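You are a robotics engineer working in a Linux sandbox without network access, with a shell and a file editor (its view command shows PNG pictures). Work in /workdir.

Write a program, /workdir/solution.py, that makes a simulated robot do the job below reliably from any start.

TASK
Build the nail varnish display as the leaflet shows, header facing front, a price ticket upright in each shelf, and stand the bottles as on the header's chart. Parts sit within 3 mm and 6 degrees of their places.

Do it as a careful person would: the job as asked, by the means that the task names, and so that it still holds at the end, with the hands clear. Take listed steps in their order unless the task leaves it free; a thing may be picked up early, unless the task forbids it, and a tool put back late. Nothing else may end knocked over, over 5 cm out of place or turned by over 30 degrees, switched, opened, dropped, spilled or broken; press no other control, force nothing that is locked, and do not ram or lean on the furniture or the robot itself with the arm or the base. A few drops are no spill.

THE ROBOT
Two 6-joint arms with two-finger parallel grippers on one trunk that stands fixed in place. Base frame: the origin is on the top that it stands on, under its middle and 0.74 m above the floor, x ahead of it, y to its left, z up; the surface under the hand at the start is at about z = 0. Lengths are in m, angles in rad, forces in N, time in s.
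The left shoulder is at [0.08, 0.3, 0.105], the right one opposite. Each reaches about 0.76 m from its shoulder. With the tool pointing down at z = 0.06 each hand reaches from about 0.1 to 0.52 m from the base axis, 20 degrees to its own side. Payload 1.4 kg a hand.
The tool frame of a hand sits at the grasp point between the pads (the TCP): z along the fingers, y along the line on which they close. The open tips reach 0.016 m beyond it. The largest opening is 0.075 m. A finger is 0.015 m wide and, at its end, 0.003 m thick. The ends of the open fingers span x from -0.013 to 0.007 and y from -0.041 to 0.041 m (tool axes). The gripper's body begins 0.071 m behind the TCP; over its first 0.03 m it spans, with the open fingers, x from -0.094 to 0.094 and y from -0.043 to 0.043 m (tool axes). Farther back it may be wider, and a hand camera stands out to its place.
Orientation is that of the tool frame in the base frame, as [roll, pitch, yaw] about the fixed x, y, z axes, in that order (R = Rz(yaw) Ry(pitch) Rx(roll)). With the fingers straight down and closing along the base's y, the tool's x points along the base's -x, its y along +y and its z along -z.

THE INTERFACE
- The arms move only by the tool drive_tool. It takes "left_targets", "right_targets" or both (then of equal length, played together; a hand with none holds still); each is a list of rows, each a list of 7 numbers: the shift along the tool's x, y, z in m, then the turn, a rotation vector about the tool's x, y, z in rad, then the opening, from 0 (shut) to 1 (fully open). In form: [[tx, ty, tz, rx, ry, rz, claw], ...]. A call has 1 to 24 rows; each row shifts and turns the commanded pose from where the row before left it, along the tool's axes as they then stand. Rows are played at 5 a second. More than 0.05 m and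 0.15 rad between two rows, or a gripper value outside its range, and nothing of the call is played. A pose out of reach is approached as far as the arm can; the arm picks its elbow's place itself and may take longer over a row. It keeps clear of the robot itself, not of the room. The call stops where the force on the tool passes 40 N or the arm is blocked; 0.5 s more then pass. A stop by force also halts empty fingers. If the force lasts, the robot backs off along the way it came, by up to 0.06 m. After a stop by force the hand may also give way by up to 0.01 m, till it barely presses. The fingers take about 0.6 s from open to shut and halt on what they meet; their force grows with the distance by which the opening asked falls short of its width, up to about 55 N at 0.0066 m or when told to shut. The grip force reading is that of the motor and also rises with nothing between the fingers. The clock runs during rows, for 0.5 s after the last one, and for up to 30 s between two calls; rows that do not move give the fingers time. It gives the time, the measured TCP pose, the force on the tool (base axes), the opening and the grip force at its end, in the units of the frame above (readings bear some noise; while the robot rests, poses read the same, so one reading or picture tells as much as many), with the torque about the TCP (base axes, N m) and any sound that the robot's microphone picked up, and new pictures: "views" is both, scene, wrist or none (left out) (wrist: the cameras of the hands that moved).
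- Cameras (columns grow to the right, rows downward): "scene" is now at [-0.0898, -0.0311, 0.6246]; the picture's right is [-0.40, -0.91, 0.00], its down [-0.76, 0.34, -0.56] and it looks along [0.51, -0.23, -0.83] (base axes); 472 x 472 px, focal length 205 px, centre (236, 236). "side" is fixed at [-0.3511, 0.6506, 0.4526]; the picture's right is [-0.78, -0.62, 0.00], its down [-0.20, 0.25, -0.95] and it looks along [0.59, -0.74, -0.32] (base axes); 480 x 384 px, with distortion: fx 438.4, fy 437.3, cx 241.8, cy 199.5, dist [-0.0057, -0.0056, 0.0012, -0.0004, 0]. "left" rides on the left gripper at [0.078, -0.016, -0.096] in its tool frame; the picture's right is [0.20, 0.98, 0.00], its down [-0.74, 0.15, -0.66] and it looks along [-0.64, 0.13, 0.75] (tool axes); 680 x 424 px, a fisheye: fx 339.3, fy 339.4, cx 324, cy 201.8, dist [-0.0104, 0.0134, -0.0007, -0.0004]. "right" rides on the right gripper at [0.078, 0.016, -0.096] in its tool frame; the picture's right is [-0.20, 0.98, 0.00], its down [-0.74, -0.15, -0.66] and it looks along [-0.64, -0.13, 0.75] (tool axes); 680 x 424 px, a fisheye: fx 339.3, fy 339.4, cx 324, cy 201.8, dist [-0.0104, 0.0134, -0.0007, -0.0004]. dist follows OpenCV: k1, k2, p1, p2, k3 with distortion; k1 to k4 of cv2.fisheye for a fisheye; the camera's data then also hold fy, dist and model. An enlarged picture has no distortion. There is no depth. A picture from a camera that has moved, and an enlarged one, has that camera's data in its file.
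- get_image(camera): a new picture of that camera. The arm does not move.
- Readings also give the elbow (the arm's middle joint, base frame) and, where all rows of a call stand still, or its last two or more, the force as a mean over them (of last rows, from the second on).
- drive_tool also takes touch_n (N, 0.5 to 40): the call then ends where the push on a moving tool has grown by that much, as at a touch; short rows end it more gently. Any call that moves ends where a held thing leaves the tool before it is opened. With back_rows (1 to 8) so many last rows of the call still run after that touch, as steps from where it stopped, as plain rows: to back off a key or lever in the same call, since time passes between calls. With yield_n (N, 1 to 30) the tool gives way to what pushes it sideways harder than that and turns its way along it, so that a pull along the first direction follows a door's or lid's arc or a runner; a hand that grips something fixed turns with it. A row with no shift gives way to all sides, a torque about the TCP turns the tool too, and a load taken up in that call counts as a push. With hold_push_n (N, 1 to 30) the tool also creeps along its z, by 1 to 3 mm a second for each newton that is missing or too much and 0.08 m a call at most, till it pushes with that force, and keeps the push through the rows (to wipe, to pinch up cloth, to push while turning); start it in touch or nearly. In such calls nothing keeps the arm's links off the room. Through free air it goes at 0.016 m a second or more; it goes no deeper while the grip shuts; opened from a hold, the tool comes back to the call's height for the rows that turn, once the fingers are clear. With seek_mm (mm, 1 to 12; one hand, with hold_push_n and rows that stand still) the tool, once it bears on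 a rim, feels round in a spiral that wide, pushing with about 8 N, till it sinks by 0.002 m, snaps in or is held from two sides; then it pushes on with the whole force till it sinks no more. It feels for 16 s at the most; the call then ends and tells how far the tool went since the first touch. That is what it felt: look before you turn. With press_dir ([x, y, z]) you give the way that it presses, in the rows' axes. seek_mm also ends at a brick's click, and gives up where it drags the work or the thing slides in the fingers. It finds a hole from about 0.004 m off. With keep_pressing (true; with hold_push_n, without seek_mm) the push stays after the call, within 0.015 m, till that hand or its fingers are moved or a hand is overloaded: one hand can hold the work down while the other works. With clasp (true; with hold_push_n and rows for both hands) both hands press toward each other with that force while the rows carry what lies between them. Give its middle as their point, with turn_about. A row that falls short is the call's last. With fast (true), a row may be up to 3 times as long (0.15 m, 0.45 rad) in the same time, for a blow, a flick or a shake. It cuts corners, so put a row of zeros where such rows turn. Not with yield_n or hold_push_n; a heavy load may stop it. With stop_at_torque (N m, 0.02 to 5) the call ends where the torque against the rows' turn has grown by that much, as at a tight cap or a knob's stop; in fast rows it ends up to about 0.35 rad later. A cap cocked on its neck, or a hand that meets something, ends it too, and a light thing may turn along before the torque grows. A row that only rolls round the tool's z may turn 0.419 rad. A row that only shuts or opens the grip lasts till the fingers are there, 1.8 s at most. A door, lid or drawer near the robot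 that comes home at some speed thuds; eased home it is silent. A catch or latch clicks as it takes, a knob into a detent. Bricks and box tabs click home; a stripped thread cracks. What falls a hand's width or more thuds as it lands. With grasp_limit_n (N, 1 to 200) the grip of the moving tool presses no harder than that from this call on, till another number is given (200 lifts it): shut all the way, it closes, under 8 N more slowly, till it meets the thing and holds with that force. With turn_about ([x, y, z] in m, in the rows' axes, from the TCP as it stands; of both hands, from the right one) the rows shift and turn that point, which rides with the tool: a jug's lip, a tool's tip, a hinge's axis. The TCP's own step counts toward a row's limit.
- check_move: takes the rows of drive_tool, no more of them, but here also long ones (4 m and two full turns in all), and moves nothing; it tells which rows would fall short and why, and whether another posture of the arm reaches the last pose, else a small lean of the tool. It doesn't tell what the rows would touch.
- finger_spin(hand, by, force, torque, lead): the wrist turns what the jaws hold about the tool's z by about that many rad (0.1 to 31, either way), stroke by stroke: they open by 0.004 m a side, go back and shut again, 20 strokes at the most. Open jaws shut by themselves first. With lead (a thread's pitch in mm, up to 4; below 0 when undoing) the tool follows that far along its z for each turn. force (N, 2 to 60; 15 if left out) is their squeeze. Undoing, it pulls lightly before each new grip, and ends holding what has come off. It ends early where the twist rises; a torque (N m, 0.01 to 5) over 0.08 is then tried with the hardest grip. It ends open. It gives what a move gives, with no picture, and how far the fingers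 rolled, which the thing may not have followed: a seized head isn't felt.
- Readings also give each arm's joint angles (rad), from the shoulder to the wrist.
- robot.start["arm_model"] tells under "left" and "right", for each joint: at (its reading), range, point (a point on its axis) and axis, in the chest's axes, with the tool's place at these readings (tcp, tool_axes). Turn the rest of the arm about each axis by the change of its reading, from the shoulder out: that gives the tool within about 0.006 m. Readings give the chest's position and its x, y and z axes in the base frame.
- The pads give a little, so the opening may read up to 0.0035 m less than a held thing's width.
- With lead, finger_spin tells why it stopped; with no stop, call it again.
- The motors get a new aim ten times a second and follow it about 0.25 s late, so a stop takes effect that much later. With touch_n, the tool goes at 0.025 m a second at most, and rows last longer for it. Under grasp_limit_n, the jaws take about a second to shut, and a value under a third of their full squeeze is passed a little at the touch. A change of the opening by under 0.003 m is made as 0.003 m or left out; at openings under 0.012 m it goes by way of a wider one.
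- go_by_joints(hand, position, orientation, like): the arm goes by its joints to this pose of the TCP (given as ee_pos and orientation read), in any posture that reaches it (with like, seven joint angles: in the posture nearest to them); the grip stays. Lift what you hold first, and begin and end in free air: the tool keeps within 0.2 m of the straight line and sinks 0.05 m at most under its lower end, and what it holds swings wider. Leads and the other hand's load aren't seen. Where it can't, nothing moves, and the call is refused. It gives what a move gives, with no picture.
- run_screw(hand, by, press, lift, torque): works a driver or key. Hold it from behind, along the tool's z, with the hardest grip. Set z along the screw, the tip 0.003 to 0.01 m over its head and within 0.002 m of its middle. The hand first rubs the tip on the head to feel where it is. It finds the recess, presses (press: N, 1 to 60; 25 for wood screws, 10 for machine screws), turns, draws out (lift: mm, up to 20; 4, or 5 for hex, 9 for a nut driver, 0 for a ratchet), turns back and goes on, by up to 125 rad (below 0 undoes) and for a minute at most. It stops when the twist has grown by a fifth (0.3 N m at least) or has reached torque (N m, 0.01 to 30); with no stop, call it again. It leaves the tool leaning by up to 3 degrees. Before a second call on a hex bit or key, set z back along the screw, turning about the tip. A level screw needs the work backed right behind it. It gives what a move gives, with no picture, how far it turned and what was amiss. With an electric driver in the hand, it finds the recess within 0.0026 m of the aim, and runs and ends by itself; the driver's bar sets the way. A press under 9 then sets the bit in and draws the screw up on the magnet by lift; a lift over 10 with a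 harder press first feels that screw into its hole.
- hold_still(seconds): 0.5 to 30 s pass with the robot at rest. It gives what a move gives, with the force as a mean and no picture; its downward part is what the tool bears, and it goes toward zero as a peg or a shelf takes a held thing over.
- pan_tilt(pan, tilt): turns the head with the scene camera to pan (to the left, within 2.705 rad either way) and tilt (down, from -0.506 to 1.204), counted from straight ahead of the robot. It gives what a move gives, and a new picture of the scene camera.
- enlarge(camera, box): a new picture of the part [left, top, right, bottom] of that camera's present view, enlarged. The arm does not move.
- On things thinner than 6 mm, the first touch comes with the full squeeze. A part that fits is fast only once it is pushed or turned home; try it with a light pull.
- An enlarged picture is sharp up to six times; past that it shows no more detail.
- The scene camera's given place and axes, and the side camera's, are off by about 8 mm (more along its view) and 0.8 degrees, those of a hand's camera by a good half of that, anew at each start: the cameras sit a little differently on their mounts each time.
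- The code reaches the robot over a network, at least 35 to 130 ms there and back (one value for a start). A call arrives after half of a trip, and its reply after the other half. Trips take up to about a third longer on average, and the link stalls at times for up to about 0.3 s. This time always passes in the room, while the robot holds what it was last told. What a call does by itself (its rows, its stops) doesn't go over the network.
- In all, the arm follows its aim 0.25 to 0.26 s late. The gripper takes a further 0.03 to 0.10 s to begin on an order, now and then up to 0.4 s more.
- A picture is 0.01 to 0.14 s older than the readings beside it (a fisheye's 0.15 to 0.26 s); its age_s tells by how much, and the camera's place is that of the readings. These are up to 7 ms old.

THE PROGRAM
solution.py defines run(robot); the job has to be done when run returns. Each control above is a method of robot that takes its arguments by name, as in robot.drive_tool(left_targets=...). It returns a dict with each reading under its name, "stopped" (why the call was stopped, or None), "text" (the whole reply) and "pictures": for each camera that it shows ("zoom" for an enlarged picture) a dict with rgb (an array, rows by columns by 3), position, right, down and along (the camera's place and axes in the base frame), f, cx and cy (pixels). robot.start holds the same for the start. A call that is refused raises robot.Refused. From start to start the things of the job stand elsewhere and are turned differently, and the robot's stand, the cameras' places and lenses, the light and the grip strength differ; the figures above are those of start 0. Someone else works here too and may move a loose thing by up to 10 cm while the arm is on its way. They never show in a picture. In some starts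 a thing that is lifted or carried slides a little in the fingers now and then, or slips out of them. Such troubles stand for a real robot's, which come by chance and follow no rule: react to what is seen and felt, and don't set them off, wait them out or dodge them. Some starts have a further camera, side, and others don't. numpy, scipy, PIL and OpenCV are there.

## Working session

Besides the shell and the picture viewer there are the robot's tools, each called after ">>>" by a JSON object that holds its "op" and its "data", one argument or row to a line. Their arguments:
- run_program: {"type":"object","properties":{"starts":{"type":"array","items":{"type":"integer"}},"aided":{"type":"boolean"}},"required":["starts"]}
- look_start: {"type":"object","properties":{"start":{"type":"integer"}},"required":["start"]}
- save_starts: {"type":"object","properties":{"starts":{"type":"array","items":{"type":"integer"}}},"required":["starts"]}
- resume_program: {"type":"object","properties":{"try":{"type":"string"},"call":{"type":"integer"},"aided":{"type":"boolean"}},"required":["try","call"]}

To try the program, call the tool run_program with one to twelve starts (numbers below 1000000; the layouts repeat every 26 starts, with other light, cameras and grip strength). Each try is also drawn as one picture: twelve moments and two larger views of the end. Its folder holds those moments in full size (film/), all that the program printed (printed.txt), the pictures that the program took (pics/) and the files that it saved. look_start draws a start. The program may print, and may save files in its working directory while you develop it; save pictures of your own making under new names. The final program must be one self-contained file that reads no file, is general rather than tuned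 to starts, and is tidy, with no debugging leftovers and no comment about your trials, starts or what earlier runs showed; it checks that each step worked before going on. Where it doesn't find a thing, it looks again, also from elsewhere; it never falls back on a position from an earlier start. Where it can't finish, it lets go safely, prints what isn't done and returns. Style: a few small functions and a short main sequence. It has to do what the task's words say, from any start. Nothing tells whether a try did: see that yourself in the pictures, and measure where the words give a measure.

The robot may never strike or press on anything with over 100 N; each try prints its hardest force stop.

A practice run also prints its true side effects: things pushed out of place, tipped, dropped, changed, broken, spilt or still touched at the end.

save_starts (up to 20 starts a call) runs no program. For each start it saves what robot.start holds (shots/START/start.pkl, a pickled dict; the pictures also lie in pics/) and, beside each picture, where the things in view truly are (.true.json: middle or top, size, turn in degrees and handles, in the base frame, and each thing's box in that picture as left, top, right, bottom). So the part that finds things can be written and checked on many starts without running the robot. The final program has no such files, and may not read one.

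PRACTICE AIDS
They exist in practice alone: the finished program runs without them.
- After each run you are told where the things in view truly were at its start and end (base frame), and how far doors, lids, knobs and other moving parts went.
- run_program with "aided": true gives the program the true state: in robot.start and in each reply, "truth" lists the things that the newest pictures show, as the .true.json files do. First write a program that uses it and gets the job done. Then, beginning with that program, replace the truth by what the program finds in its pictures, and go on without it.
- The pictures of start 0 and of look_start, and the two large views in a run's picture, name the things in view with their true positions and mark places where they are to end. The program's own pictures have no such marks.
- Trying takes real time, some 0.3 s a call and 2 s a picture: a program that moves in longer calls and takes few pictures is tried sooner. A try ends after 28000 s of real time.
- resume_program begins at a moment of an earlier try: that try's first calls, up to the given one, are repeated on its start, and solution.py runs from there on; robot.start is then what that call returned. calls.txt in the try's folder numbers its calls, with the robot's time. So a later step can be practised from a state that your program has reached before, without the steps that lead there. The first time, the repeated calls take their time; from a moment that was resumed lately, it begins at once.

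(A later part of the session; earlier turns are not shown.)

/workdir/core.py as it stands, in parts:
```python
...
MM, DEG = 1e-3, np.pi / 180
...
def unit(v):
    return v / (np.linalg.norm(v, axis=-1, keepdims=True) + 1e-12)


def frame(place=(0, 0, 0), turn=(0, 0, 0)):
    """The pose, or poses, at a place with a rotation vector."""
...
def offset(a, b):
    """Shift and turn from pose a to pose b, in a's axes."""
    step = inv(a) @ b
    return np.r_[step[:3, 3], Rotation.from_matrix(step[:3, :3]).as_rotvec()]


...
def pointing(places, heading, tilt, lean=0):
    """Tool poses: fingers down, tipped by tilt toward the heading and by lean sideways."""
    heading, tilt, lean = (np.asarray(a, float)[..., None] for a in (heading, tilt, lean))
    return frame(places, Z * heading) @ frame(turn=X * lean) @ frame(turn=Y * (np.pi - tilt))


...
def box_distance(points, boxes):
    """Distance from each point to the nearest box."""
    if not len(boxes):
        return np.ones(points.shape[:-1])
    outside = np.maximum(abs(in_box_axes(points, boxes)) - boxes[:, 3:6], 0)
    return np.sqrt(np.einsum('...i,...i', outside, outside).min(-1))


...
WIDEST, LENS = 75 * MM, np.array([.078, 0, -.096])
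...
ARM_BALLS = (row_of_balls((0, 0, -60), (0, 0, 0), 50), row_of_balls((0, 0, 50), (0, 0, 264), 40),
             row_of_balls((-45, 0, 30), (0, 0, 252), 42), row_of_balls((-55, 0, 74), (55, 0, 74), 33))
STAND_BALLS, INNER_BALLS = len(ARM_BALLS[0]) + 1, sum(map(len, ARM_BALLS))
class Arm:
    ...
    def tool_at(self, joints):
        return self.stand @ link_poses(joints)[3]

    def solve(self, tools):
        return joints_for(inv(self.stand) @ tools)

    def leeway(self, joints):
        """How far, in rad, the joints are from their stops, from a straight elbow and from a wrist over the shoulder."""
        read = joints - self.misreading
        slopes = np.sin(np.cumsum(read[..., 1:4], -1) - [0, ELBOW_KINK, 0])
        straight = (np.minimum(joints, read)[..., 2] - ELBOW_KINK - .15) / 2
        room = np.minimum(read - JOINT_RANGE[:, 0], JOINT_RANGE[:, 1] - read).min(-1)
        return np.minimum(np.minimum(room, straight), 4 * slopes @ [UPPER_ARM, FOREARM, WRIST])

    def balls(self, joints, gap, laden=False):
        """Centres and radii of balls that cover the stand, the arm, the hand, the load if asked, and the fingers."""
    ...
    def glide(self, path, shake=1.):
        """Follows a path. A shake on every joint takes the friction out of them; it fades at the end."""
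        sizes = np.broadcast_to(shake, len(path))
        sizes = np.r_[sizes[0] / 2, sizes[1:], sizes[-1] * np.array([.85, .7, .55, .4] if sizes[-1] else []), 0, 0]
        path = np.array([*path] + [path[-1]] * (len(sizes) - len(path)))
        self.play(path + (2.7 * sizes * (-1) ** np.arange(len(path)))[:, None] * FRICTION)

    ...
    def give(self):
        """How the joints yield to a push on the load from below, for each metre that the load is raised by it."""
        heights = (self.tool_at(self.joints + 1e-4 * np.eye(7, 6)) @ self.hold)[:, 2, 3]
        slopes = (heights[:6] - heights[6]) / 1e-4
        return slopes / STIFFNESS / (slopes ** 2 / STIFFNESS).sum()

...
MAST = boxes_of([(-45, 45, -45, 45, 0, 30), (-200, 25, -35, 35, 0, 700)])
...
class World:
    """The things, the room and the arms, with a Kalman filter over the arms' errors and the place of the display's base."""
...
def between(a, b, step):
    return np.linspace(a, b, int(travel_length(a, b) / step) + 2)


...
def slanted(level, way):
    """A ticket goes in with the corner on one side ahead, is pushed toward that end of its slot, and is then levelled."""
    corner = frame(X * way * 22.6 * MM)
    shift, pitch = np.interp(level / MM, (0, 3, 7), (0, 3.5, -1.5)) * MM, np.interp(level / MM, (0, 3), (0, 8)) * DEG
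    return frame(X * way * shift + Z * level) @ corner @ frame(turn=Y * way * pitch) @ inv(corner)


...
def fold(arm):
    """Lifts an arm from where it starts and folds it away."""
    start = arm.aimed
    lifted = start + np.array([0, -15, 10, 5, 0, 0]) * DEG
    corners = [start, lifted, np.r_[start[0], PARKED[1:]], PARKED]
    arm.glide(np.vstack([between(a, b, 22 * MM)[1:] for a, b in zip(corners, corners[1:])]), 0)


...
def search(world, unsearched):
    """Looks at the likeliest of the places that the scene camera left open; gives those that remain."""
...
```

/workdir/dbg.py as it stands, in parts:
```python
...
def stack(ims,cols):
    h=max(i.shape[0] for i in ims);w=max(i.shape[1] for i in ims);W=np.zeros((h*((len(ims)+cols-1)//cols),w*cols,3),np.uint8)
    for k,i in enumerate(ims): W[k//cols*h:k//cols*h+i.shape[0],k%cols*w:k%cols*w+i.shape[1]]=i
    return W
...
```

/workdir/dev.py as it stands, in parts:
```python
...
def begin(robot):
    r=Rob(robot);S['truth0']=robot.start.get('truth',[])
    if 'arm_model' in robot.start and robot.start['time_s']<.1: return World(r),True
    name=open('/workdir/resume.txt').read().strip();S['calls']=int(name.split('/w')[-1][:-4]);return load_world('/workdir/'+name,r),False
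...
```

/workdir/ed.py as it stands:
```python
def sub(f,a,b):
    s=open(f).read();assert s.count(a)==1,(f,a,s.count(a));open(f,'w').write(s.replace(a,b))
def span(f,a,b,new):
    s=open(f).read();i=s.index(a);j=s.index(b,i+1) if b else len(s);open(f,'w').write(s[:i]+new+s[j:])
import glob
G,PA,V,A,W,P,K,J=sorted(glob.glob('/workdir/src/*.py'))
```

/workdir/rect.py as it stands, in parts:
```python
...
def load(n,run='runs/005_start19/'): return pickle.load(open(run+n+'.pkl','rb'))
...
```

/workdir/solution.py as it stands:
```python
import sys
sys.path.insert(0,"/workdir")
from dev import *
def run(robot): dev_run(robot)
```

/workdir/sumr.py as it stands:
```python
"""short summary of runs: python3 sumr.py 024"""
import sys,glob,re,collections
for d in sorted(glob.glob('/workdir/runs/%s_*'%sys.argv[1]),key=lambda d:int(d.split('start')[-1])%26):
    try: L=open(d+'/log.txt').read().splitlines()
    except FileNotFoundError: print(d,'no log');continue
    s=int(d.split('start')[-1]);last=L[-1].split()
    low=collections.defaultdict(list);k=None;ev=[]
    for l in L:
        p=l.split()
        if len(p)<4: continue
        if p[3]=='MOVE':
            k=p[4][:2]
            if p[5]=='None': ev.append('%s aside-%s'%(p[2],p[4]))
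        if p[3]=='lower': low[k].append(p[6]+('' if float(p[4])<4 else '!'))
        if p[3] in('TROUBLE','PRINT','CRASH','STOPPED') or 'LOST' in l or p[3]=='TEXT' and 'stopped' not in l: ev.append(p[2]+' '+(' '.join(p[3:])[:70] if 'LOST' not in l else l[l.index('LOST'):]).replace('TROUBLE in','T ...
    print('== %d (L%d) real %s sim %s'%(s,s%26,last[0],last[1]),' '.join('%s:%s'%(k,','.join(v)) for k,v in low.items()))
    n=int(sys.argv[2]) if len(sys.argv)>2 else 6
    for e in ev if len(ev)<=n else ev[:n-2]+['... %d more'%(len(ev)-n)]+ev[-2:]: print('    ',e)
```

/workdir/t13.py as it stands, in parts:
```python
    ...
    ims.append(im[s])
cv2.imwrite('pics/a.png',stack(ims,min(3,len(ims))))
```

```bash
cd /workdir
grep -nE "STOPPED|TROUBLE|LOST|MOVE|TEXT|PRINT|survey" runs/024_start104/log.txt | cut -d' ' -f2- | cut -c5-125 | awk '{k=$0; sub(/^ *[0-9]+ c[0-9]+/,"",k)} {print}' | head -70
```

```text
  17 c15 survey missing []
 200 c71 look 024 left sh:0.13/1.00 LOST shelf
 229 c77 MOVE base None right 2.1 (411 -200 0 y-101) -> (439 -179 0 y-132) pad(70 0 20) w14 tilt 15
 320 c99 STOPPED stopped in row 9 (right hand): the held thing left the tool; the commanded pose is now the measured one
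 320 c99 TEXT stopped in row 9 (right hand): the held thing left the tool; the commanded pose is now the measured one
 320 c99 TROUBLE in lower right arm: stopped in row 9 (right hand): the held thing left the tool; the commanded pose is n
 320 c100 TROUBLE in sight the base has left the fingers
 325 c112 survey missing []
 325 c112 MOVE side 0 right 1.1 (446 -383 5 y-81) -> (470 -125 6 y-132) pad(0 22 56) w5 tilt 30
 425 c146 MOVE side 1 right 0.5 (455 -439 6 y-81) -> (378 -229 6 y-132) pad(0 22 56) w5 tilt 30
 494 c174 MOVE shelf 0 right 1.0 (117 -143 -0 y-51) -> (384 -140 30 y-132) pad(0 0 15) w43 tilt 20
 556 c200 MOVE shelf 1 right 1.2 (185 124 -1 y-157) -> (418 -170 58 y-132) pad(0 0 15) w43 tilt 20
 619 c226 MOVE shelf 2 right 1.3 (414 64 -1 y-75) -> (452 -201 86 y-132) pad(0 0 15) w43 tilt 30
 677 c250 MOVE header 0 right 1.6 (550 -4 5 y-94) -> (477 -223 90 y-132) pad(68 0 95) w3 tilt 60
 738 c276 MOVE ticket 0 right 1.5 (387 -518 6 y-103) -> (441 -190 92 y-132) pad(0 0 26) w2 tilt 15
 800 c300 MOVE ticket 1 right 1.4 (436 -529 6 y77) -> (407 -159 64 y-132) pad(0 0 26) w2 tilt 15
 897 c335 MOVE ticket 2 right 1.4 (484 -546 6 y-103) -> (372 -129 36 y-132) pad(0 0 26) w2 tilt 0
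 c361 MOVE bottle 0 right 0.8 (183 -482 -0 y-150) -> (482 -176 92 y-132) pad(0 0 52) w14 tilt 48
 c391 MOVE bottle 1 right 0.9 (346 -448 1 y-135) -> (456 -205 92 y-132) pad(0 0 52) w14 tilt 48
 c415 MOVE bottle 2 right 0.8 (298 -441 1 y-138) -> (429 -235 92 y-132) pad(0 0 52) w14 tilt 48
 c436 MOVE bottle 3 right 0.8 (271 -282 -0 y-126) -> (448 -145 64 y-132) pad(0 0 52) w14 tilt 42
 c464 MOVE bottle 4 right 0.8 (250 -334 0 y-133) -> (420 -175 64 y-132) pad(0 0 52) w14 tilt 35
 c486 MOVE bottle 5 right 0.6 (332 -564 1 y-143) -> (394 -205 64 y-132) pad(0 0 52) w14 tilt 35
 c509 MOVE bottle 6 right 0.9 (197 -352 -0 y-140) -> (413 -115 36 y-132) pad(0 0 52) w14 tilt 25
 c531 MOVE bottle 7 right 0.8 (149 -401 -1 y-149) -> (387 -143 36 y-132) pad(0 0 52) w14 tilt 25
 c536 TEXT right hand out of reach, approached as far as the arm can: row 3 (row 3: the arm would meet the robot's body; 
 c537 TEXT right hand out of reach, approached as far as the arm can: row 1 (row 1: the arm would meet the robot's body; 
 c538 TEXT right hand out of reach, approached as far as the arm can: row 1 (row 1: the arm would meet the robot's body; 
 c539 TEXT right hand out of reach, approached as far as the arm can: row 1 (row 1: the arm would meet the robot's body; 
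 c540 TEXT right hand out of reach, approached as far as the arm can: row 1 (row 1: the arm would meet the robot's body; 
 c541 TEXT right hand out of reach, approached as far as the arm can: row 1 (row 1: the arm would meet the robot's body; 
 c543 TEXT right hand out of reach, approached as far as the arm can: row 6 (row 6: joint 4 at its end (1 is at the shoul
 c543 TROUBLE in pick the fingers missed the bottle
 c543 MOVE bottle 7 right 1.0 (149 -398 -0 y-149) -> (387 -143 36 y-132) pad(0 0 52) w14 tilt 25
 c548 TEXT right hand out of reach, approached as far as the arm can: row 5 (row 5: the arm would meet the robot's body; 
 c549 TEXT right hand out of reach, approached as far as the arm can: row 1 (row 1: the arm would meet the robot's body; 
 c550 TEXT right hand out of reach, approached as far as the arm can: row 1 (row 1: the arm would meet the robot's body; 
 c551 TEXT right hand out of reach, approached as far as the arm can: row 7 (row 7: the arm would meet the robot's body; 
 c552 TEXT right hand out of reach, approached as far as the arm can: row 2 (row 2: joint 4 at its end (1 is at the shoul
 c555 TEXT right hand out of reach, approached as far as the arm can: row 1 (row 1: joint 4 at its end (1 is at the shoul
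 c555 TROUBLE in pick the fingers missed the bottle
 c555 MOVE bottle 7 right 0.9 (149 -399 -0 y-149) -> (387 -143 36 y-132) pad(0 0 52) w14 tilt 25
 c557 TEXT right hand out of reach, approached as far as the arm can: row 7 (row 7: the arm would meet the robot's body; 
 c559 TEXT right hand out of reach, approached as far as the arm can: row 1 (row 1: the arm would meet the robot's body; 
 c560 TEXT right hand out of reach, approached as far as the arm can: row 1 (row 1: the arm would meet the robot's body; 
 c561 TEXT right hand out of reach, approached as far as the arm can: row 1 (row 1: the arm would meet the robot's body; 
 c562 TEXT right hand out of reach, approached as far as the arm can: row 1 (row 1: the arm would meet the robot's body; 
 c563 TEXT right hand out of reach, approached as far as the arm can: row 1 (row 1: the arm would meet the robot's body; 
 c564 TEXT right hand out of reach, approached as far as the arm can: row 1 (row 1: the arm would meet the robot's body; 
 c566 TEXT right hand out of reach, approached as far as the arm can: row 1 (row 1: the arm would meet the robot's body; 
 c566 TROUBLE in pick the fingers missed the bottle
 c566 MOVE bottle 7 right 1.6 (154 -402 -0 y-149) -> (387 -143 36 y-132) pad(0 0 52) w14 tilt 25
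 c568 TEXT right hand out of reach, approached as far as the arm can: row 5 (row 5: the arm would meet the robot's body; 
 c570 TEXT right hand out of reach, approached as far as the arm can: row 1 (row 1: the arm would meet the robot's body; 
 c571 TEXT right hand out of reach, approached as far as the arm can: row 1 (row 1: the arm would meet the robot's body; 
 c572 TEXT right hand out of reach, approached as far as the arm can: row 1 (row 1: the arm would meet the robot's body; 
 c573 TEXT right hand out of reach, approached as far as the arm can: row 1 (row 1: the arm would meet the robot's body; 
 c574 TEXT right hand out of reach, approached as far as the arm can: row 1 (row 1: the arm would meet the robot's body; 
 c575 TEXT right hand out of reach, approached as far as the arm can: row 1 (row 1: the arm would meet the robot's body; 
 c577 TEXT right hand out of reach, approached as far as the arm can: row 1 (row 1: the arm would meet the robot's body; 
 c577 TROUBLE in pick the fingers missed the bottle
 c577 MOVE bottle 7 right 2.0 (155 -400 -2 y-149) -> (387 -143 36 y-132) pad(0 0 52) w14 tilt 25
 c579 TEXT right hand out of reach, approached as far as the arm can: row 1 (row 1: the arm would meet the robot's body; 
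 c581 TEXT right hand out of reach, approached as far as the arm can: row 1 (row 1: the arm would meet the robot's body; 
 c582 TEXT right hand out of reach, approached as far as the arm can: row 1 (row 1: the arm would meet the robot's body; 
 c583 TEXT right hand out of reach, approached as far as the arm can: row 1 (row 1: the arm would meet the robot's body; 
 c584 TEXT right hand out of reach, approached as far as the arm can: row 1 (row 1: the arm would meet the robot's body; 
 c585 TEXT right hand out of reach, approached as far as the arm can: row 1 (row 1: the arm would meet the robot's body; 
 c586 TEXT right hand out of reach, approached as far as the arm can: row 1 (row 1: the arm would meet the robot's body; 
 c588 TEXT right hand out of reach, approached as far as the arm can: row 1 (row 1: the arm would meet the robot's body; 
```

```bash
cd /workdir && cat runs/024_*/log.txt | grep "out of reach" | sed -E 's/.*TEXT //; s/row [0-9]+/row N/g' | sort | uniq -c | sort -rn | head -8 | cut -c1-260; for s in 111 123 117; do echo "== $s"; grep -E "STOPPED|TROUBLE|LOST|MOVE|PRINT|survey|SITE" runs/024_start$s/log.txt | cut -c11-115 | awk '{k=$2 $3 $4 $5 $6; if (k!=p && k!=pp) print; pp=p; p=k}' | grep -vE "MOVE (shelf [0-9]|ticket)" | head -24; done
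```

```text
      2 right hand out of reach, approached as far as the arm can: row N (row N: the arm would meet the robot's body; short by 0.029 m and 0.035 rad)
      2 right hand out of reach, approached as far as the arm can: row N (row N: the arm would meet the robot's body; short by 0.021 m and 0.052 rad)
      2 right hand out of reach, approached as far as the arm can: row N (row N: the arm would meet the robot's body; short by 0.011 m and 0.035 rad)
      2 right hand out of reach, approached as far as the arm can: row N (row N: the arm would meet the robot's body; short by 0.007 m and 0.052 rad)
      2 right hand out of reach, approached as far as the arm can: row N (row N: the arm would meet the robot's body; short by 0.005 m and 0.017 rad)
      2 right hand out of reach, approached as far as the arm can: row N (row N: the arm would meet the robot's body; short by 0.004 m and 0.017 rad)
      2 right hand out of reach, approached as far as the arm can: row N (row N: the arm would meet the robot's body; short by 0.003 m and 0.017 rad)
      1 right hand out of reach, approached as far as the arm can: row N (row N: the arm would meet the robot's body; short by 0.045 m and 0.07 rad)
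== 111
c15 survey missing []
c126 SITE (376 -130 0 y-87)
c126 MOVE side 0 right 1.4 (424 -327 6 y-90) -> (372 -60 6 y-87) pad(0 22 56) w5 tilt 40
c154 MOVE side 1 right 1.1 (425 -272 6 y-90) -> (379 -200 6 y-87) pad(0 22 56) w5 tilt 40
c226 MOVE shelf None left 2.0 (377 122 -1 y118) -> (270 84 0 y-170) pad(0 0 15) w43 tilt 20
c278 MOVE header 0 left 2.2 (521 -7 6 y-91) -> (444 -126 90 y-87) pad(-68 0 75) w3 tilt 60
c398 MOVE bottle 0 right 0.8 (233 -426 -0 y-141) -> (415 -87 92 y-87) pad(0 0 52) w14 tilt 48
c421 MOVE bottle 1 right 0.9 (315 -296 0 y-123) -> (417 -128 92 y-87) pad(0 0 52) w14 tilt 48
c441 MOVE bottle 2 right 1.4 (190 -300 -0 y-134) -> (418 -168 92 y-87) pad(0 0 52) w14 tilt 42
c456 TROUBLE in pick the fingers missed the bottle
c456 MOVE bottle 2 right 1.8 (189 -301 -1 y-134) -> (418 -168 92 y-87) pad(0 0 52) w14 tilt 42
c490 MOVE bottle 2 right 2.9 (189 -301 -0 y-134) -> (417 -169 92 y-87) pad(0 0 52) w14 tilt 42
c507 MOVE bottle 2 right 3.1 (189 -301 -0 y-134) -> (417 -168 92 y-87) pad(0 0 52) w14 tilt 42
c524 MOVE bottle 2 right 1.8 (189 -301 -0 y-134) -> (417 -169 92 y-87) pad(0 0 52) w14 tilt 42
c558 PRINT Not done: the fingers missed the bottle
== 123
c16 survey missing []
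c53 SITE (307 32 0 y-89)
c53 MOVE side 0 left 0.9 (421 -119 6 y-98) -> (306 102 6 y-89) pad(0 22 56) w5 tilt 40
c79 MOVE side 1 right 1.0 (415 -175 5 y-98) -> (308 -39 6 y-89) pad(0 22 56) w5 tilt 30
c182 MOVE header 0 left 2.1 (547 216 5 y-67) -> (377 33 90 y-89) pad(-68 0 75) w3 tilt 45
c187 TROUBLE in pick the header is not where it was
c200 survey missing []
c202 MOVE header 0 left 1.7 (546 217 5 y-67) -> (377 33 90 y-89) pad(-68 0 75) w3 tilt 45
c206 TROUBLE in pick the header is not where it was
c220 survey missing []
c222 MOVE header 0 left 1.8 (546 217 5 y-67) -> (377 33 90 y-89) pad(-68 0 55) w3 tilt 60
c226 TROUBLE in pick the header is not where it was
c239 survey missing []
c241 MOVE header 0 left 1.8 (545 217 6 y-67) -> (377 33 90 y-90) pad(-68 0 75) w3 tilt 60
c245 TROUBLE in pick the header is not where it was
c259 survey missing []
c261 MOVE header 0 left 1.8 (545 217 6 y-67) -> (377 33 90 y-90) pad(-68 0 55) w3 tilt 60
c460 MOVE bottle 0 right 0.9 (235 -253 -0 y-130) -> (349 72 92 y-89) pad(0 0 52) w14 tilt 48
c490 MOVE bottle 1 right 0.9 (235 -99 -1 y-109) -> (349 32 92 y-89) pad(0 0 52) w14 tilt 48
c493 TROUBLE in pick the bottle is not where it was
c506 survey missing []
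c508 MOVE bottle 1 right 0.9 (235 -99 -1 y-109) -> (349 32 92 y-89) pad(0 0 52) w14 tilt 48
c531 MOVE bottle 2 right 0.8 (265 -170 -0 y-118) -> (349 -8 92 y-89) pad(0 0 52) w14 tilt 48
c550 MOVE bottle 3 right 0.7 (292 -110 0 y-108) -> (302 71 64 y-89) pad(0 0 52) w14 tilt 42
== 117
c16 survey missing []
c49 look 015 left ba:0.70/0.95 ti:0.29/0.77 ti:0.27/0.78 LOST ticket ticket
c82 look 028 left ba:0.77/0.45 si:0.26/0.52 LOST side
c107 SITE (313 -73 0 y-94)
c107 MOVE base None right 1.6 (342 -93 0 y-90) -> (313 -73 0 y-94) pad(70 0 20) w14 tilt 15
c124 STOPPED stopped in row 7 (right hand): the held thing left the tool; the commanded pose is now the m
c124 TROUBLE in settle right arm: stopped in row 7 (right hand): the held thing left the tool; the comman
c125 TROUBLE in sight the base has left the fingers
c138 survey missing []
c138 MOVE side 0 right 1.2 (430 -298 7 y-83) -> (318 -12 6 y-97) pad(0 22 56) w5 tilt 50
c236 TROUBLE in place the side does not go in
c340 MOVE side 0 right 0.7 (431 -299 6 y-83) -> (317 -12 6 y-97) pad(0 22 56) w5 tilt 50
c364 MOVE side 1 right 0.7 (423 -243 6 y-83) -> (301 -152 6 y-97) pad(0 22 56) w5 tilt 40
c464 TROUBLE in next_move the header cannot be brought to its place
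c464 PRINT Not done: the header cannot be brought to its place
```

```bash
cd /workdir && cat > exp1.py <<'E'
from dev import *
def run(robot):
    w,_=begin(robot);arm=w.arms[1]
    for a in w.arms: fold(a)
    r=np.random.default_rng(0);out=[];q0=np.array([0,-10,85,60,0,0])*DEG
    arm.glide(between(arm.aimed,q0,.03),0)
    def rows_for(path):
        rows=[];aim=arm.aim
        for T in arm.tool_at(np.array(path)):
            s=offset(aim,T);rows.append([*map(float,s),1.]);aim=T
        return rows
    while len(out)<900:
        if len(out)%3<2:
            a=r.uniform(-2,2);rad=r.uniform(.05,.2);p=arm.shoulder[:3,3]*[1,1,0]+[rad*np.cos(a),rad*np.sin(a),r.uniform(.02,.2)];d=np.array([np.cos(a),np.sin(a),0])
        else:
            p=r.uniform((-.05,-.15,.02),(.12,.2,.25));d=unit(np.array([1,-r.uniform(0,1),0]))
        T=pointing(p,r.uniform(-np.pi,np.pi),r.uniform(-20,60)*DEG,r.normal(0,10)*DEG)
        line=arm.solve(frame(d*np.arange(.16,-.001,-.01)[:,None])@T)
        ok=arm.leeway(line)>2*DEG
        n=len(ok) if ok.all() else ok.argmin()
        if n<10: continue
        path=[*np.linspace(q0,line[0],7)[1:-1],*line[:n]]
        try: t=robot.check_move(right_targets=rows_for(path))['text']
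        except robot.Refused as e: t='REF '+str(e)
        out.append((np.array(path),t))
    pickle.dump(out,open('k.pkl','wb'))
E
printf 'import sys\nsys.path.insert(0,"/workdir")\nfrom exp1 import *\n' > solution.py
```

```text
(no output)
```

>>> {"op": "run_program", "data": {
  "starts": [19],
  "aided": true
}}

```text
start 19: the program ran to its end; ended at 128 s after 905 calls; force stops 0; side effects: none; picture: runs/025_start19/film.png
truly, at the start (base frame, m): black display base middle [0.298, 0.041, 0.013], turned -89.0 degrees; purple stepped side middle [0.415, -0.108, 0.062], turned -97.0 degrees; purple stepped side middle [0.408, -0.164, 0.062], turned -97.0 degrees; white shelf bar middle [0.241, 0.273, 0.008], turned -78.0 degrees; white shelf bar middle [0.353, 0.37, 0.008], turned 113.0 degrees; white shelf bar middle [0.565, 0.067, 0.008], turned -175.0 degrees; pink header card middle [0.536, 0.228, 0.074], turned -67.0 degrees; yellow price ticket middle [0.375, -0.302, 0.023], turned -81.0 degrees; yellow price ticket middle [0.425, -0.294, 0.023], turned -81.0 degrees; yellow price ticket middle [0.474, -0.287, 0.023], turned -81.0 degrees; red nail varnish middle [0.173, -0.178, 0.033], turned -64.0 degrees; pink nail varnish middle [0.292, -0.228, 0.033], turned -80.0 degrees; orange nail varnish middle [0.164, -0.251, 0.033], turned -85.0 degrees; yellow nail varnish middle [0.285, -0.102, 0.033], turned -81.0 degrees; green nail varnish middle [0.168, -0.06, 0.033], turned -128.0 degrees; teal nail varnish middle [0.292, -0.283, 0.033], turned 45.0 degrees
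truly, at the end (base frame, m): black display base middle [0.298, 0.041, 0.013], turned -89.0 degrees; purple stepped side middle [0.415, -0.108, 0.062], turned -97.0 degrees; purple stepped side middle [0.408, -0.164, 0.062], turned -97.0 degrees; white shelf bar middle [0.241, 0.273, 0.008], turned -78.0 degrees; white shelf bar middle [0.353, 0.37, 0.008], turned 113.0 degrees; white shelf bar middle [0.565, 0.067, 0.008], turned -175.0 degrees; pink header card middle [0.536, 0.228, 0.074], turned -67.0 degrees; yellow price ticket middle [0.375, -0.302, 0.023], turned -81.0 degrees; yellow price ticket middle [0.425, -0.294, 0.023], turned -81.0 degrees; yellow price ticket middle [0.474, -0.287, 0.023], turned -81.0 degrees; red nail varnish middle [0.173, -0.178, 0.033], turned -64.0 degrees; pink nail varnish middle [0.292, -0.228, 0.033], turned -80.0 degrees; orange nail varnish middle [0.164, -0.251, 0.033], turned -85.0 degrees; yellow nail varnish middle [0.285, -0.102, 0.033], turned -81.0 degrees; green nail varnish middle [0.168, -0.06, 0.033], turned -128.0 degrees; teal nail varnish middle [0.292, -0.283, 0.033], turned 45.0 degrees
```

```bash
cd /workdir; python3 - <<'E'
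import pickle,re,collections
o=pickle.load(open('runs/025_start19/k.pkl','rb'))
c=collections.Counter(re.sub(r'[-0-9.]+','N',t)[:70] for p,t in o)
for k,v in c.most_common(6): print(v,k)
print([t for p,t in o if 'body' in t][0][:900])
E
```

```text
466 every row is in reach
80 right hand would fall short: row N, N, N, N, N, N, N, N, N, N, N, N, N
52 right hand would fall short: row N (row N: the arm would meet the robo
45 right hand would fall short: row N, N, N (row N: the arm would meet th
37 right hand would fall short: row N, N, N, N, N (row N: the arm would m
34 right hand would fall short: row N, N, N, N (row N: the arm would meet
right hand would fall short: row 19, 20, 21, 22 (row 19: the arm would meet the robot's body; short by 0.009 m and 0.0 rad; no clear posture reaches the last pose from here)
```

```bash
cd /workdir && cat > t18.py <<'E'
from dbg import *
import re,collections
from types import SimpleNamespace as NS
st=pickle.load(open('shots/19/start.pkl','rb'));w=World(NS(start=st));arm=w.arms[1]
o=pickle.load(open('runs/025_start19/k.pkl','rb'));Q=[];Yb=[];c=collections.Counter()
for p,t in o:
    m=re.search(r'\(row (\d+): ([^;]*);',t)
    if not m: Q+=list(p[5:]);Yb+=[0]*len(p[5:]);continue
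    n=int(m[1])-1;c[m[2][:40],n>5]+=1
    if n>5: Q+=list(p[5:n+1]);Yb+=[0]*(n-5)+[1 if 'body' in m[2] else 0]
Q,Yb=np.array(Q),np.array(Yb,bool)
if __name__=='__main__':
    print(c,arm.shoulder[:3,3],len(Q),Yb.sum())
    C,R=arm.balls(Q,WIDEST);H=C[:,INNER_BALLS:];r=R[INNER_BALLS:]
    rel=H-arm.shoulder[:3,3]*[1,1,0];rad=np.hypot(rel[...,0],rel[...,1])-r
    near=np.hypot(*(arm.tool_at(Q)[:,:2,3]-arm.shoulder[:2,3]).T)<np.hypot(*arm.tool_at(Q)[:,:2,3].T)
    mast=(box_distance(C[:,STAND_BALLS:],MAST)-R[STAND_BALLS:]).min(1)
    inner=C[:,:INNER_BALLS-5];D=np.linalg.norm(H[:,:,None]-inner[:,None],axis=-1)-r[:,None]-R[:INNER_BALLS-5]
    own=D.min((1,2));print('inner balls',[len(a) for a in ARM_BALLS],len(arm.hand))
    pc=lambda x:np.round(np.percentile(x,[0,5,25,50,75,95,100])/MM)
    print('near own: bad',pc(own[Yb&near]),'good',pc(own[~Yb&near]))
    print('mast: bad',pc(mast[Yb&~near]),'good',pc(mast[~Yb&~near]))
    k=D[Yb&near].reshape((Yb&near).sum(),-1).argmin(1);print(collections.Counter(k%(INNER_BALLS-5)),collections.Counter(k//(INNER_BALLS-5)).most_common(8))
E
python3 t18.py
```

```text
Counter({("the arm would meet the robot's body", True): 351, ("the arm would meet the robot's body", False): 79, ('the arm would meet the other arm', True): 4}) [ 0.06  -0.3    0.105] 11577 351
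inner balls [2, 5, 5, 4] 35
near own: bad [-20.  -9.   0.   6.  16.  32.  46.] good [-11.  15.  22.  29.  36.  44.  52.]
mast: bad [-42. -42. -32. -17. -12.  38. 111.] good [-42. -26.   1.  30.  64. 116. 206.]
Counter({np.int64(1): 131, np.int64(2): 26, np.int64(0): 26, np.int64(10): 23, np.int64(3): 13}) [(np.int64(34), 109), (np.int64(22), 25), (np.int64(115), 22), (np.int64(120), 17), (np.int64(105), 5), (np.int64(124), 5), (np.int64(119), 4), (np.int64(109), 4)]
```

```bash
cd /workdir && cat > t19.py <<'E'
from t18 import *
C,R=arm.balls(Q,WIDEST);H=C[:,INNER_BALLS:]-arm.shoulder[:3,3]*[1,1,0];r=R[INNER_BALLS:]
near=np.hypot(*(arm.tool_at(Q)[:,:2,3]-arm.shoulder[:2,3]).T)<np.hypot(*arm.tool_at(Q)[:,:2,3].T)
groups={'body':np.arange(0,20),'motor':np.arange(20,25),'cam':np.array([34]),'fing':np.arange(35,len(r))}
print(r[:35]/MM)
ims=[]
def panel(P,Pb,a,b,lim,title):
    im=np.full((400,400,3),255,np.uint8)
    f=lambda p:(int((p[a]-lim[0])/lim[2]*400),int(400-(p[b]-lim[1])/lim[2]*400))
    for p in P: cv2.circle(im,f(p),1,(0,170,0),-1)
    for p in Pb: cv2.circle(im,f(p),2,(0,0,255),-1)
    for v in np.arange(-.3,.4,.05):
        q=np.full(4,v);cv2.line(im,(f(q)[0],0),(f(q)[0],399),(200,200,200) if abs(v)>.001 else (0,0,0));cv2.line(im,(0,f(q)[1]),(399,f(q)[1]),(200,200,200) if abs(v)>.001 else (0,0,0))
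    cv2.putText(im,title,(5,15),0,.5,(0,0,0));return im
seg=lambda P: np.hypot(np.hypot(P[...,0],P[...,1]),np.maximum(P[...,2]-.105,0))
D=seg(H)-r;who=D.argmin(1)
for g,i in groups.items():
    if g=='motor': continue
    i=np.r_[i,groups['motor']] if g=='body' else i
    k=i[D[:,i].argmin(1)];P=H[np.arange(len(H)),k];P=np.c_[P,np.hypot(P[:,0],P[:,1])];bad=Yb&near&np.isin(who,i)
    ims+=[panel(P[~Yb&near&(P[:,2]<.13)],P[bad&(P[:,2]<.13)],0,1,(-.2,-.2,.4),g+' xy'),panel(P[~Yb&near],P[bad],3,2,(0,0,.3),g+' rz')]
C2=C[:,STAND_BALLS:];D=np.hypot(C2[...,0]+.08,C2[...,1])-R[STAND_BALLS:];P=C2[np.arange(len(C2)),D.argmin(1)]
ims+=[panel(P[~Yb&~near],P[Yb&~near],0,1,(-.2,-.2,.4),'mast xy'),panel(P[~Yb&~near],P[Yb&~near],0,2,(-.2,0,.4),'mast xz')]
cv2.imwrite('pics/a.png',stack(ims,4))
E
python3 t19.py
```

```text
[15. 15. 15. 15. 15. 15. 15. 15. 15. 15. 15. 15. 15. 15. 15. 15. 15. 15. 15. 15. 31. 31. 31. 16. 16.  8.  8.  8.  8.  8.  8.  8.  8.  8. 19.]
```

View /workdir/pics/a.png

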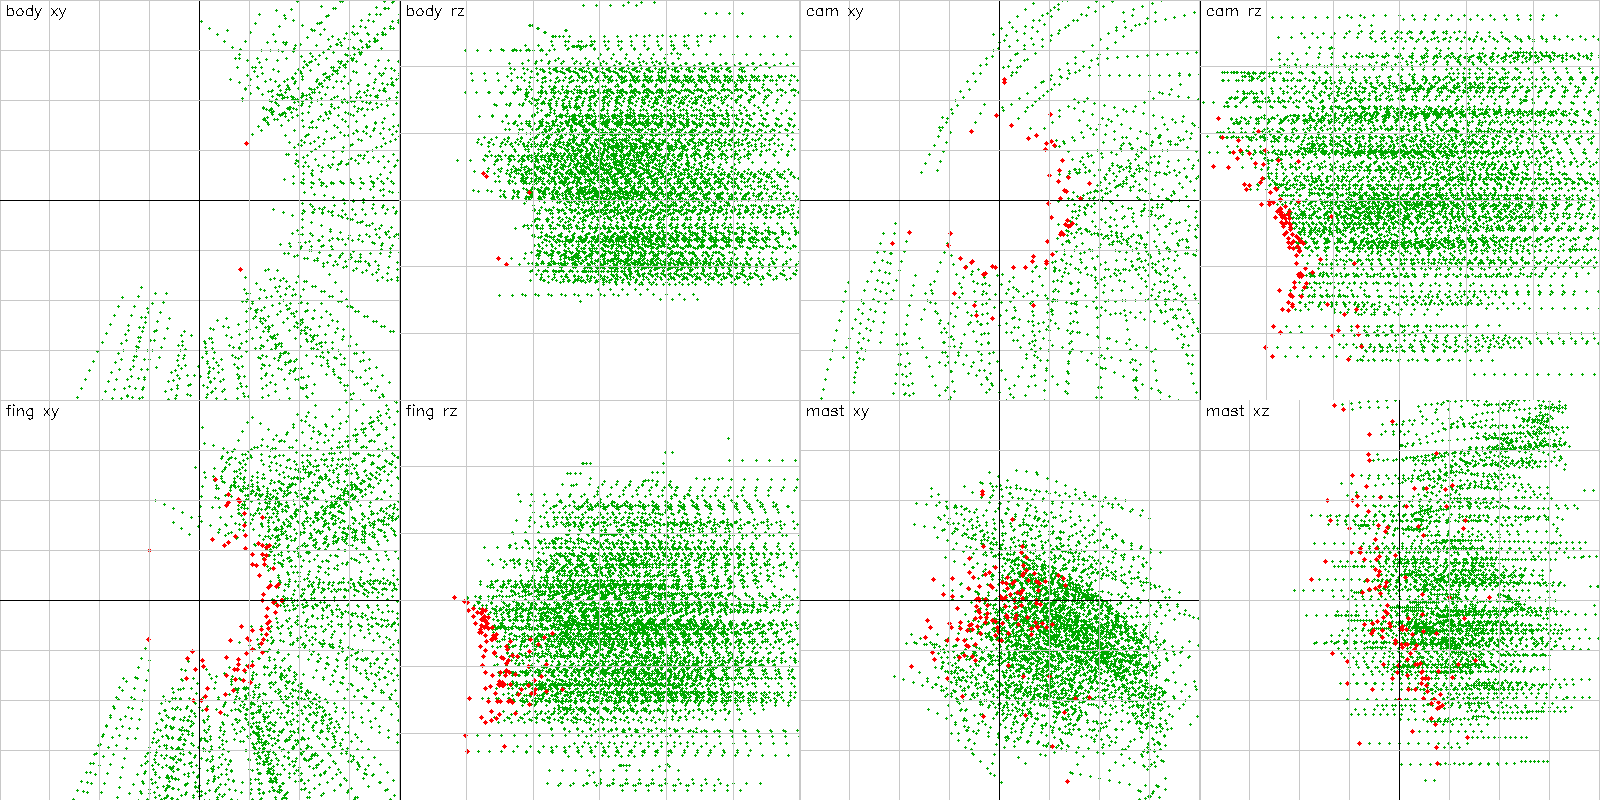

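```bash
cd /workdir && cat > t19.py <<'E'
from t18 import *
C,R=arm.balls(Q,WIDEST);H=C[:,INNER_BALLS:];r=R[INNER_BALLS:]
D=np.linalg.norm(H[:,:,None]-C[:,None,:11],axis=-1)-r[:,None]-R[:11]
st,up,fo=D[...,:2].min(2),D[...,2:7].min(2),D[...,7:].min(2)
F={'st-hand':st[:,:35].min(1),'st-fing':st[:,35:].min(1),'up-hand':up[:,:35].min(1),'up-fing':up[:,35:].min(1),'fo':fo.min(1),'mast':(box_distance(C[:,STAND_BALLS:],MAST)-R[STAND_BALLS:]).min(1)}
M=np.array(list(F.values())).T/MM
from scipy.optimize import differential_evolution as de
for wt in (10,40):
    def cost(m): f=(M<m).any(1);return wt*(Yb&~f).sum()+(f&~Yb).sum()
    s=de(cost,[(-20,70)]*6,seed=0,maxiter=60);f=(M<s.x).any(1);print(dict(zip(F,np.round(s.x))),'missed',(Yb&~f).sum(),'lost',(f&~Yb).sum())
for i in np.flatnonzero(Yb&~f): print(np.round(M[i]),np.round(Q[i]/DEG),pp(arm.tool_at(Q[i])))
for s in (104,111,123):
    f=sorted(glob.glob('runs/024_start%d/looks/*.pkl'%s))
    for k in (f[-1],f[-2]) if s!=123 else f[-1:]:
        L=pickle.load(open(k,'rb'));q=arm.solve(L['tool']);C,R=arm.balls(q,.03);D=np.linalg.norm(C[INNER_BALLS:,None]-C[:11],axis=-1)-R[INNER_BALLS:,None]-R[:11];print(s,np.round(q/DEG),D[:35,:2].min()/MM,D[35:,:2].min()/MM,D[:,2:7].min()/MM,D[:,7:].min()/MM)
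E
python3 t19.py
```

```text
{'st-hand': np.float64(11.0), 'st-fing': np.float64(26.0), 'up-hand': np.float64(-4.0), 'up-fing': np.float64(2.0), 'fo': np.float64(9.0), 'mast': np.float64(-13.0)} missed 74 lost 774
{'st-hand': np.float64(14.0), 'st-fing': np.float64(53.0), 'up-hand': np.float64(-1.0), 'up-fing': np.float64(9.0), 'fo': np.float64(-5.0), 'mast': np.float64(-1.0)} missed 18 lost 1847
[202. 178. 144. 152.  23.   5.] [ 86.  20. 101.  74.  -9. -56.] (139 -41 58 y-35)
[ 43. 148.  80. 187.  49.  94.] [-95. -37. 166.   1.   7.   8.] (64 -545 24 y73)
[166. 161. 134. 151.  31.   2.] [ 72.  13. 114.  61.  12.  37.] (78 -50 39 y-146)
[ 30. 111.  86. 138.  47. 164.] [ 41. -34. 157.  25. -29.  21.] (251 -218 27 y-163)
[ 50. 100.  76. 134.  46. 125.] [ 57. -53. 160.  25. -18.  29.] (200 -139 61 y-167)
[ 16.  98.  53. 122.  44. 103.] [ 80. -59. 152.  36. -33.  18.] (171 -133 113 y-129)
[239. 220. 199. 197.  29.   8.] [ 84.  18. 100.  64.  -1. 106.] (60 51 55 y158)
[128. 207. 132. 204.  46.   8.] [ 70.   1. 128.  29.  34. -31.] (94 8 39 y-79)
[ 50. 104.  94. 126.  46. 133.] [-89. -26. 150.  33.  42. -47.] (151 -499 41 y144)
[ 77. 192.  75. 190.  42.   3.] [ 72.  -1. 129.  38.  24.  -8.] (77 -37 34 y-101)
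[339. 319. 180. 193.  17.  26.] [83. 50. 57. 83. 13. 54.] (39 116 39 y-153)
[ 50.  72.  82. 107.  43. 111.] [-68. -33. 154.  38.  38. -62.] (192 -437 28 y-178)
[192. 262. 101. 216.  23.   9.] [79. 32. 84. 75. 16. -7.] (78 21 54 y-94)
[ 35. 130.  84. 161.  48.  96.] [-109.  -48.  161.   13.   16.  -20.] (9 -536 63 y104)
[36. 58. 58. 96. 43. 88.] [ 44. -49. 161.  40.  44. -64.] (113 -127 40 y-54)
[52. 70. 74. 94. 44. 80.] [ 79. -39. 156.  41. -57.  55.] (206 -176 62 y-159)
[ 41. 149.  87. 175.  49. 123.] [-118.  -46.  160.   11.   15.   -2.] (-22 -536 75 y64)
[ 51. 127.  83. 159.  48. 111.] [ 56. -46. 161.  16.  -4.  21.] (186 -104 51 y-155)
104 [-53.  -8. 137.  26.  46. -54.] 137.57160492155785 187.44998754355436 158.45266588255413 48.05473001394963
104 [-31.  -9. 126.  36.   2.   1.] 101.50163818835976 216.06049686630723 98.33454554869655 42.38216904408589
111 [ 51. -42. 133.  84. -20.  93.] 44.3678539092508 34.2792703565907 42.78689052241889 16.950665434874384
111 [ 51. -42. 133.  83. -20.  93.] 44.66545865577122 34.81094399285216 43.588030564308205 17.256160419269467
123 [ -1. -23. 134.  47.  29. -52.] 80.75115750694698 133.27129697952915 91.79194338739546 38.877974772192815
```

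```bash
cd /workdir && ls && wc -l src/*.py
```

```text
__pycache__
ana1.py
ana2.py
ana3.py
ana4.py
build.py
core.py
dbg.py
dev.py
dry.py
ed.py
exp1.py
feas.py
feas2.py
fit1.py
fit2.py
fit3.py
lay.py
lib.py
mont.py
mos.py
o1.txt
o2.txt
off.py
off2.py
pics
plot.py
rect.py
resume.txt
runs
shots
solution.py
src
start0
sumr.py
surveys
sweepres.pkl
t1.py
t10.py
t11.py
t12.py
t13.py
t14.py
t15.py
t16.py
t17.py
t18.py
t19.py
t2.py
t3.py
t4.py
t5.py
t6.py
t7.py
t8.py
t9.py
trk.py
  140 src/1_geometry.py
  145 src/2_parts.py
  215 src/3_vision.py
  181 src/4_arm.py
  338 src/5_world.py
  277 src/6_planner.py
  156 src/7_skills.py
  129 src/8_job.py
 1581 total
```

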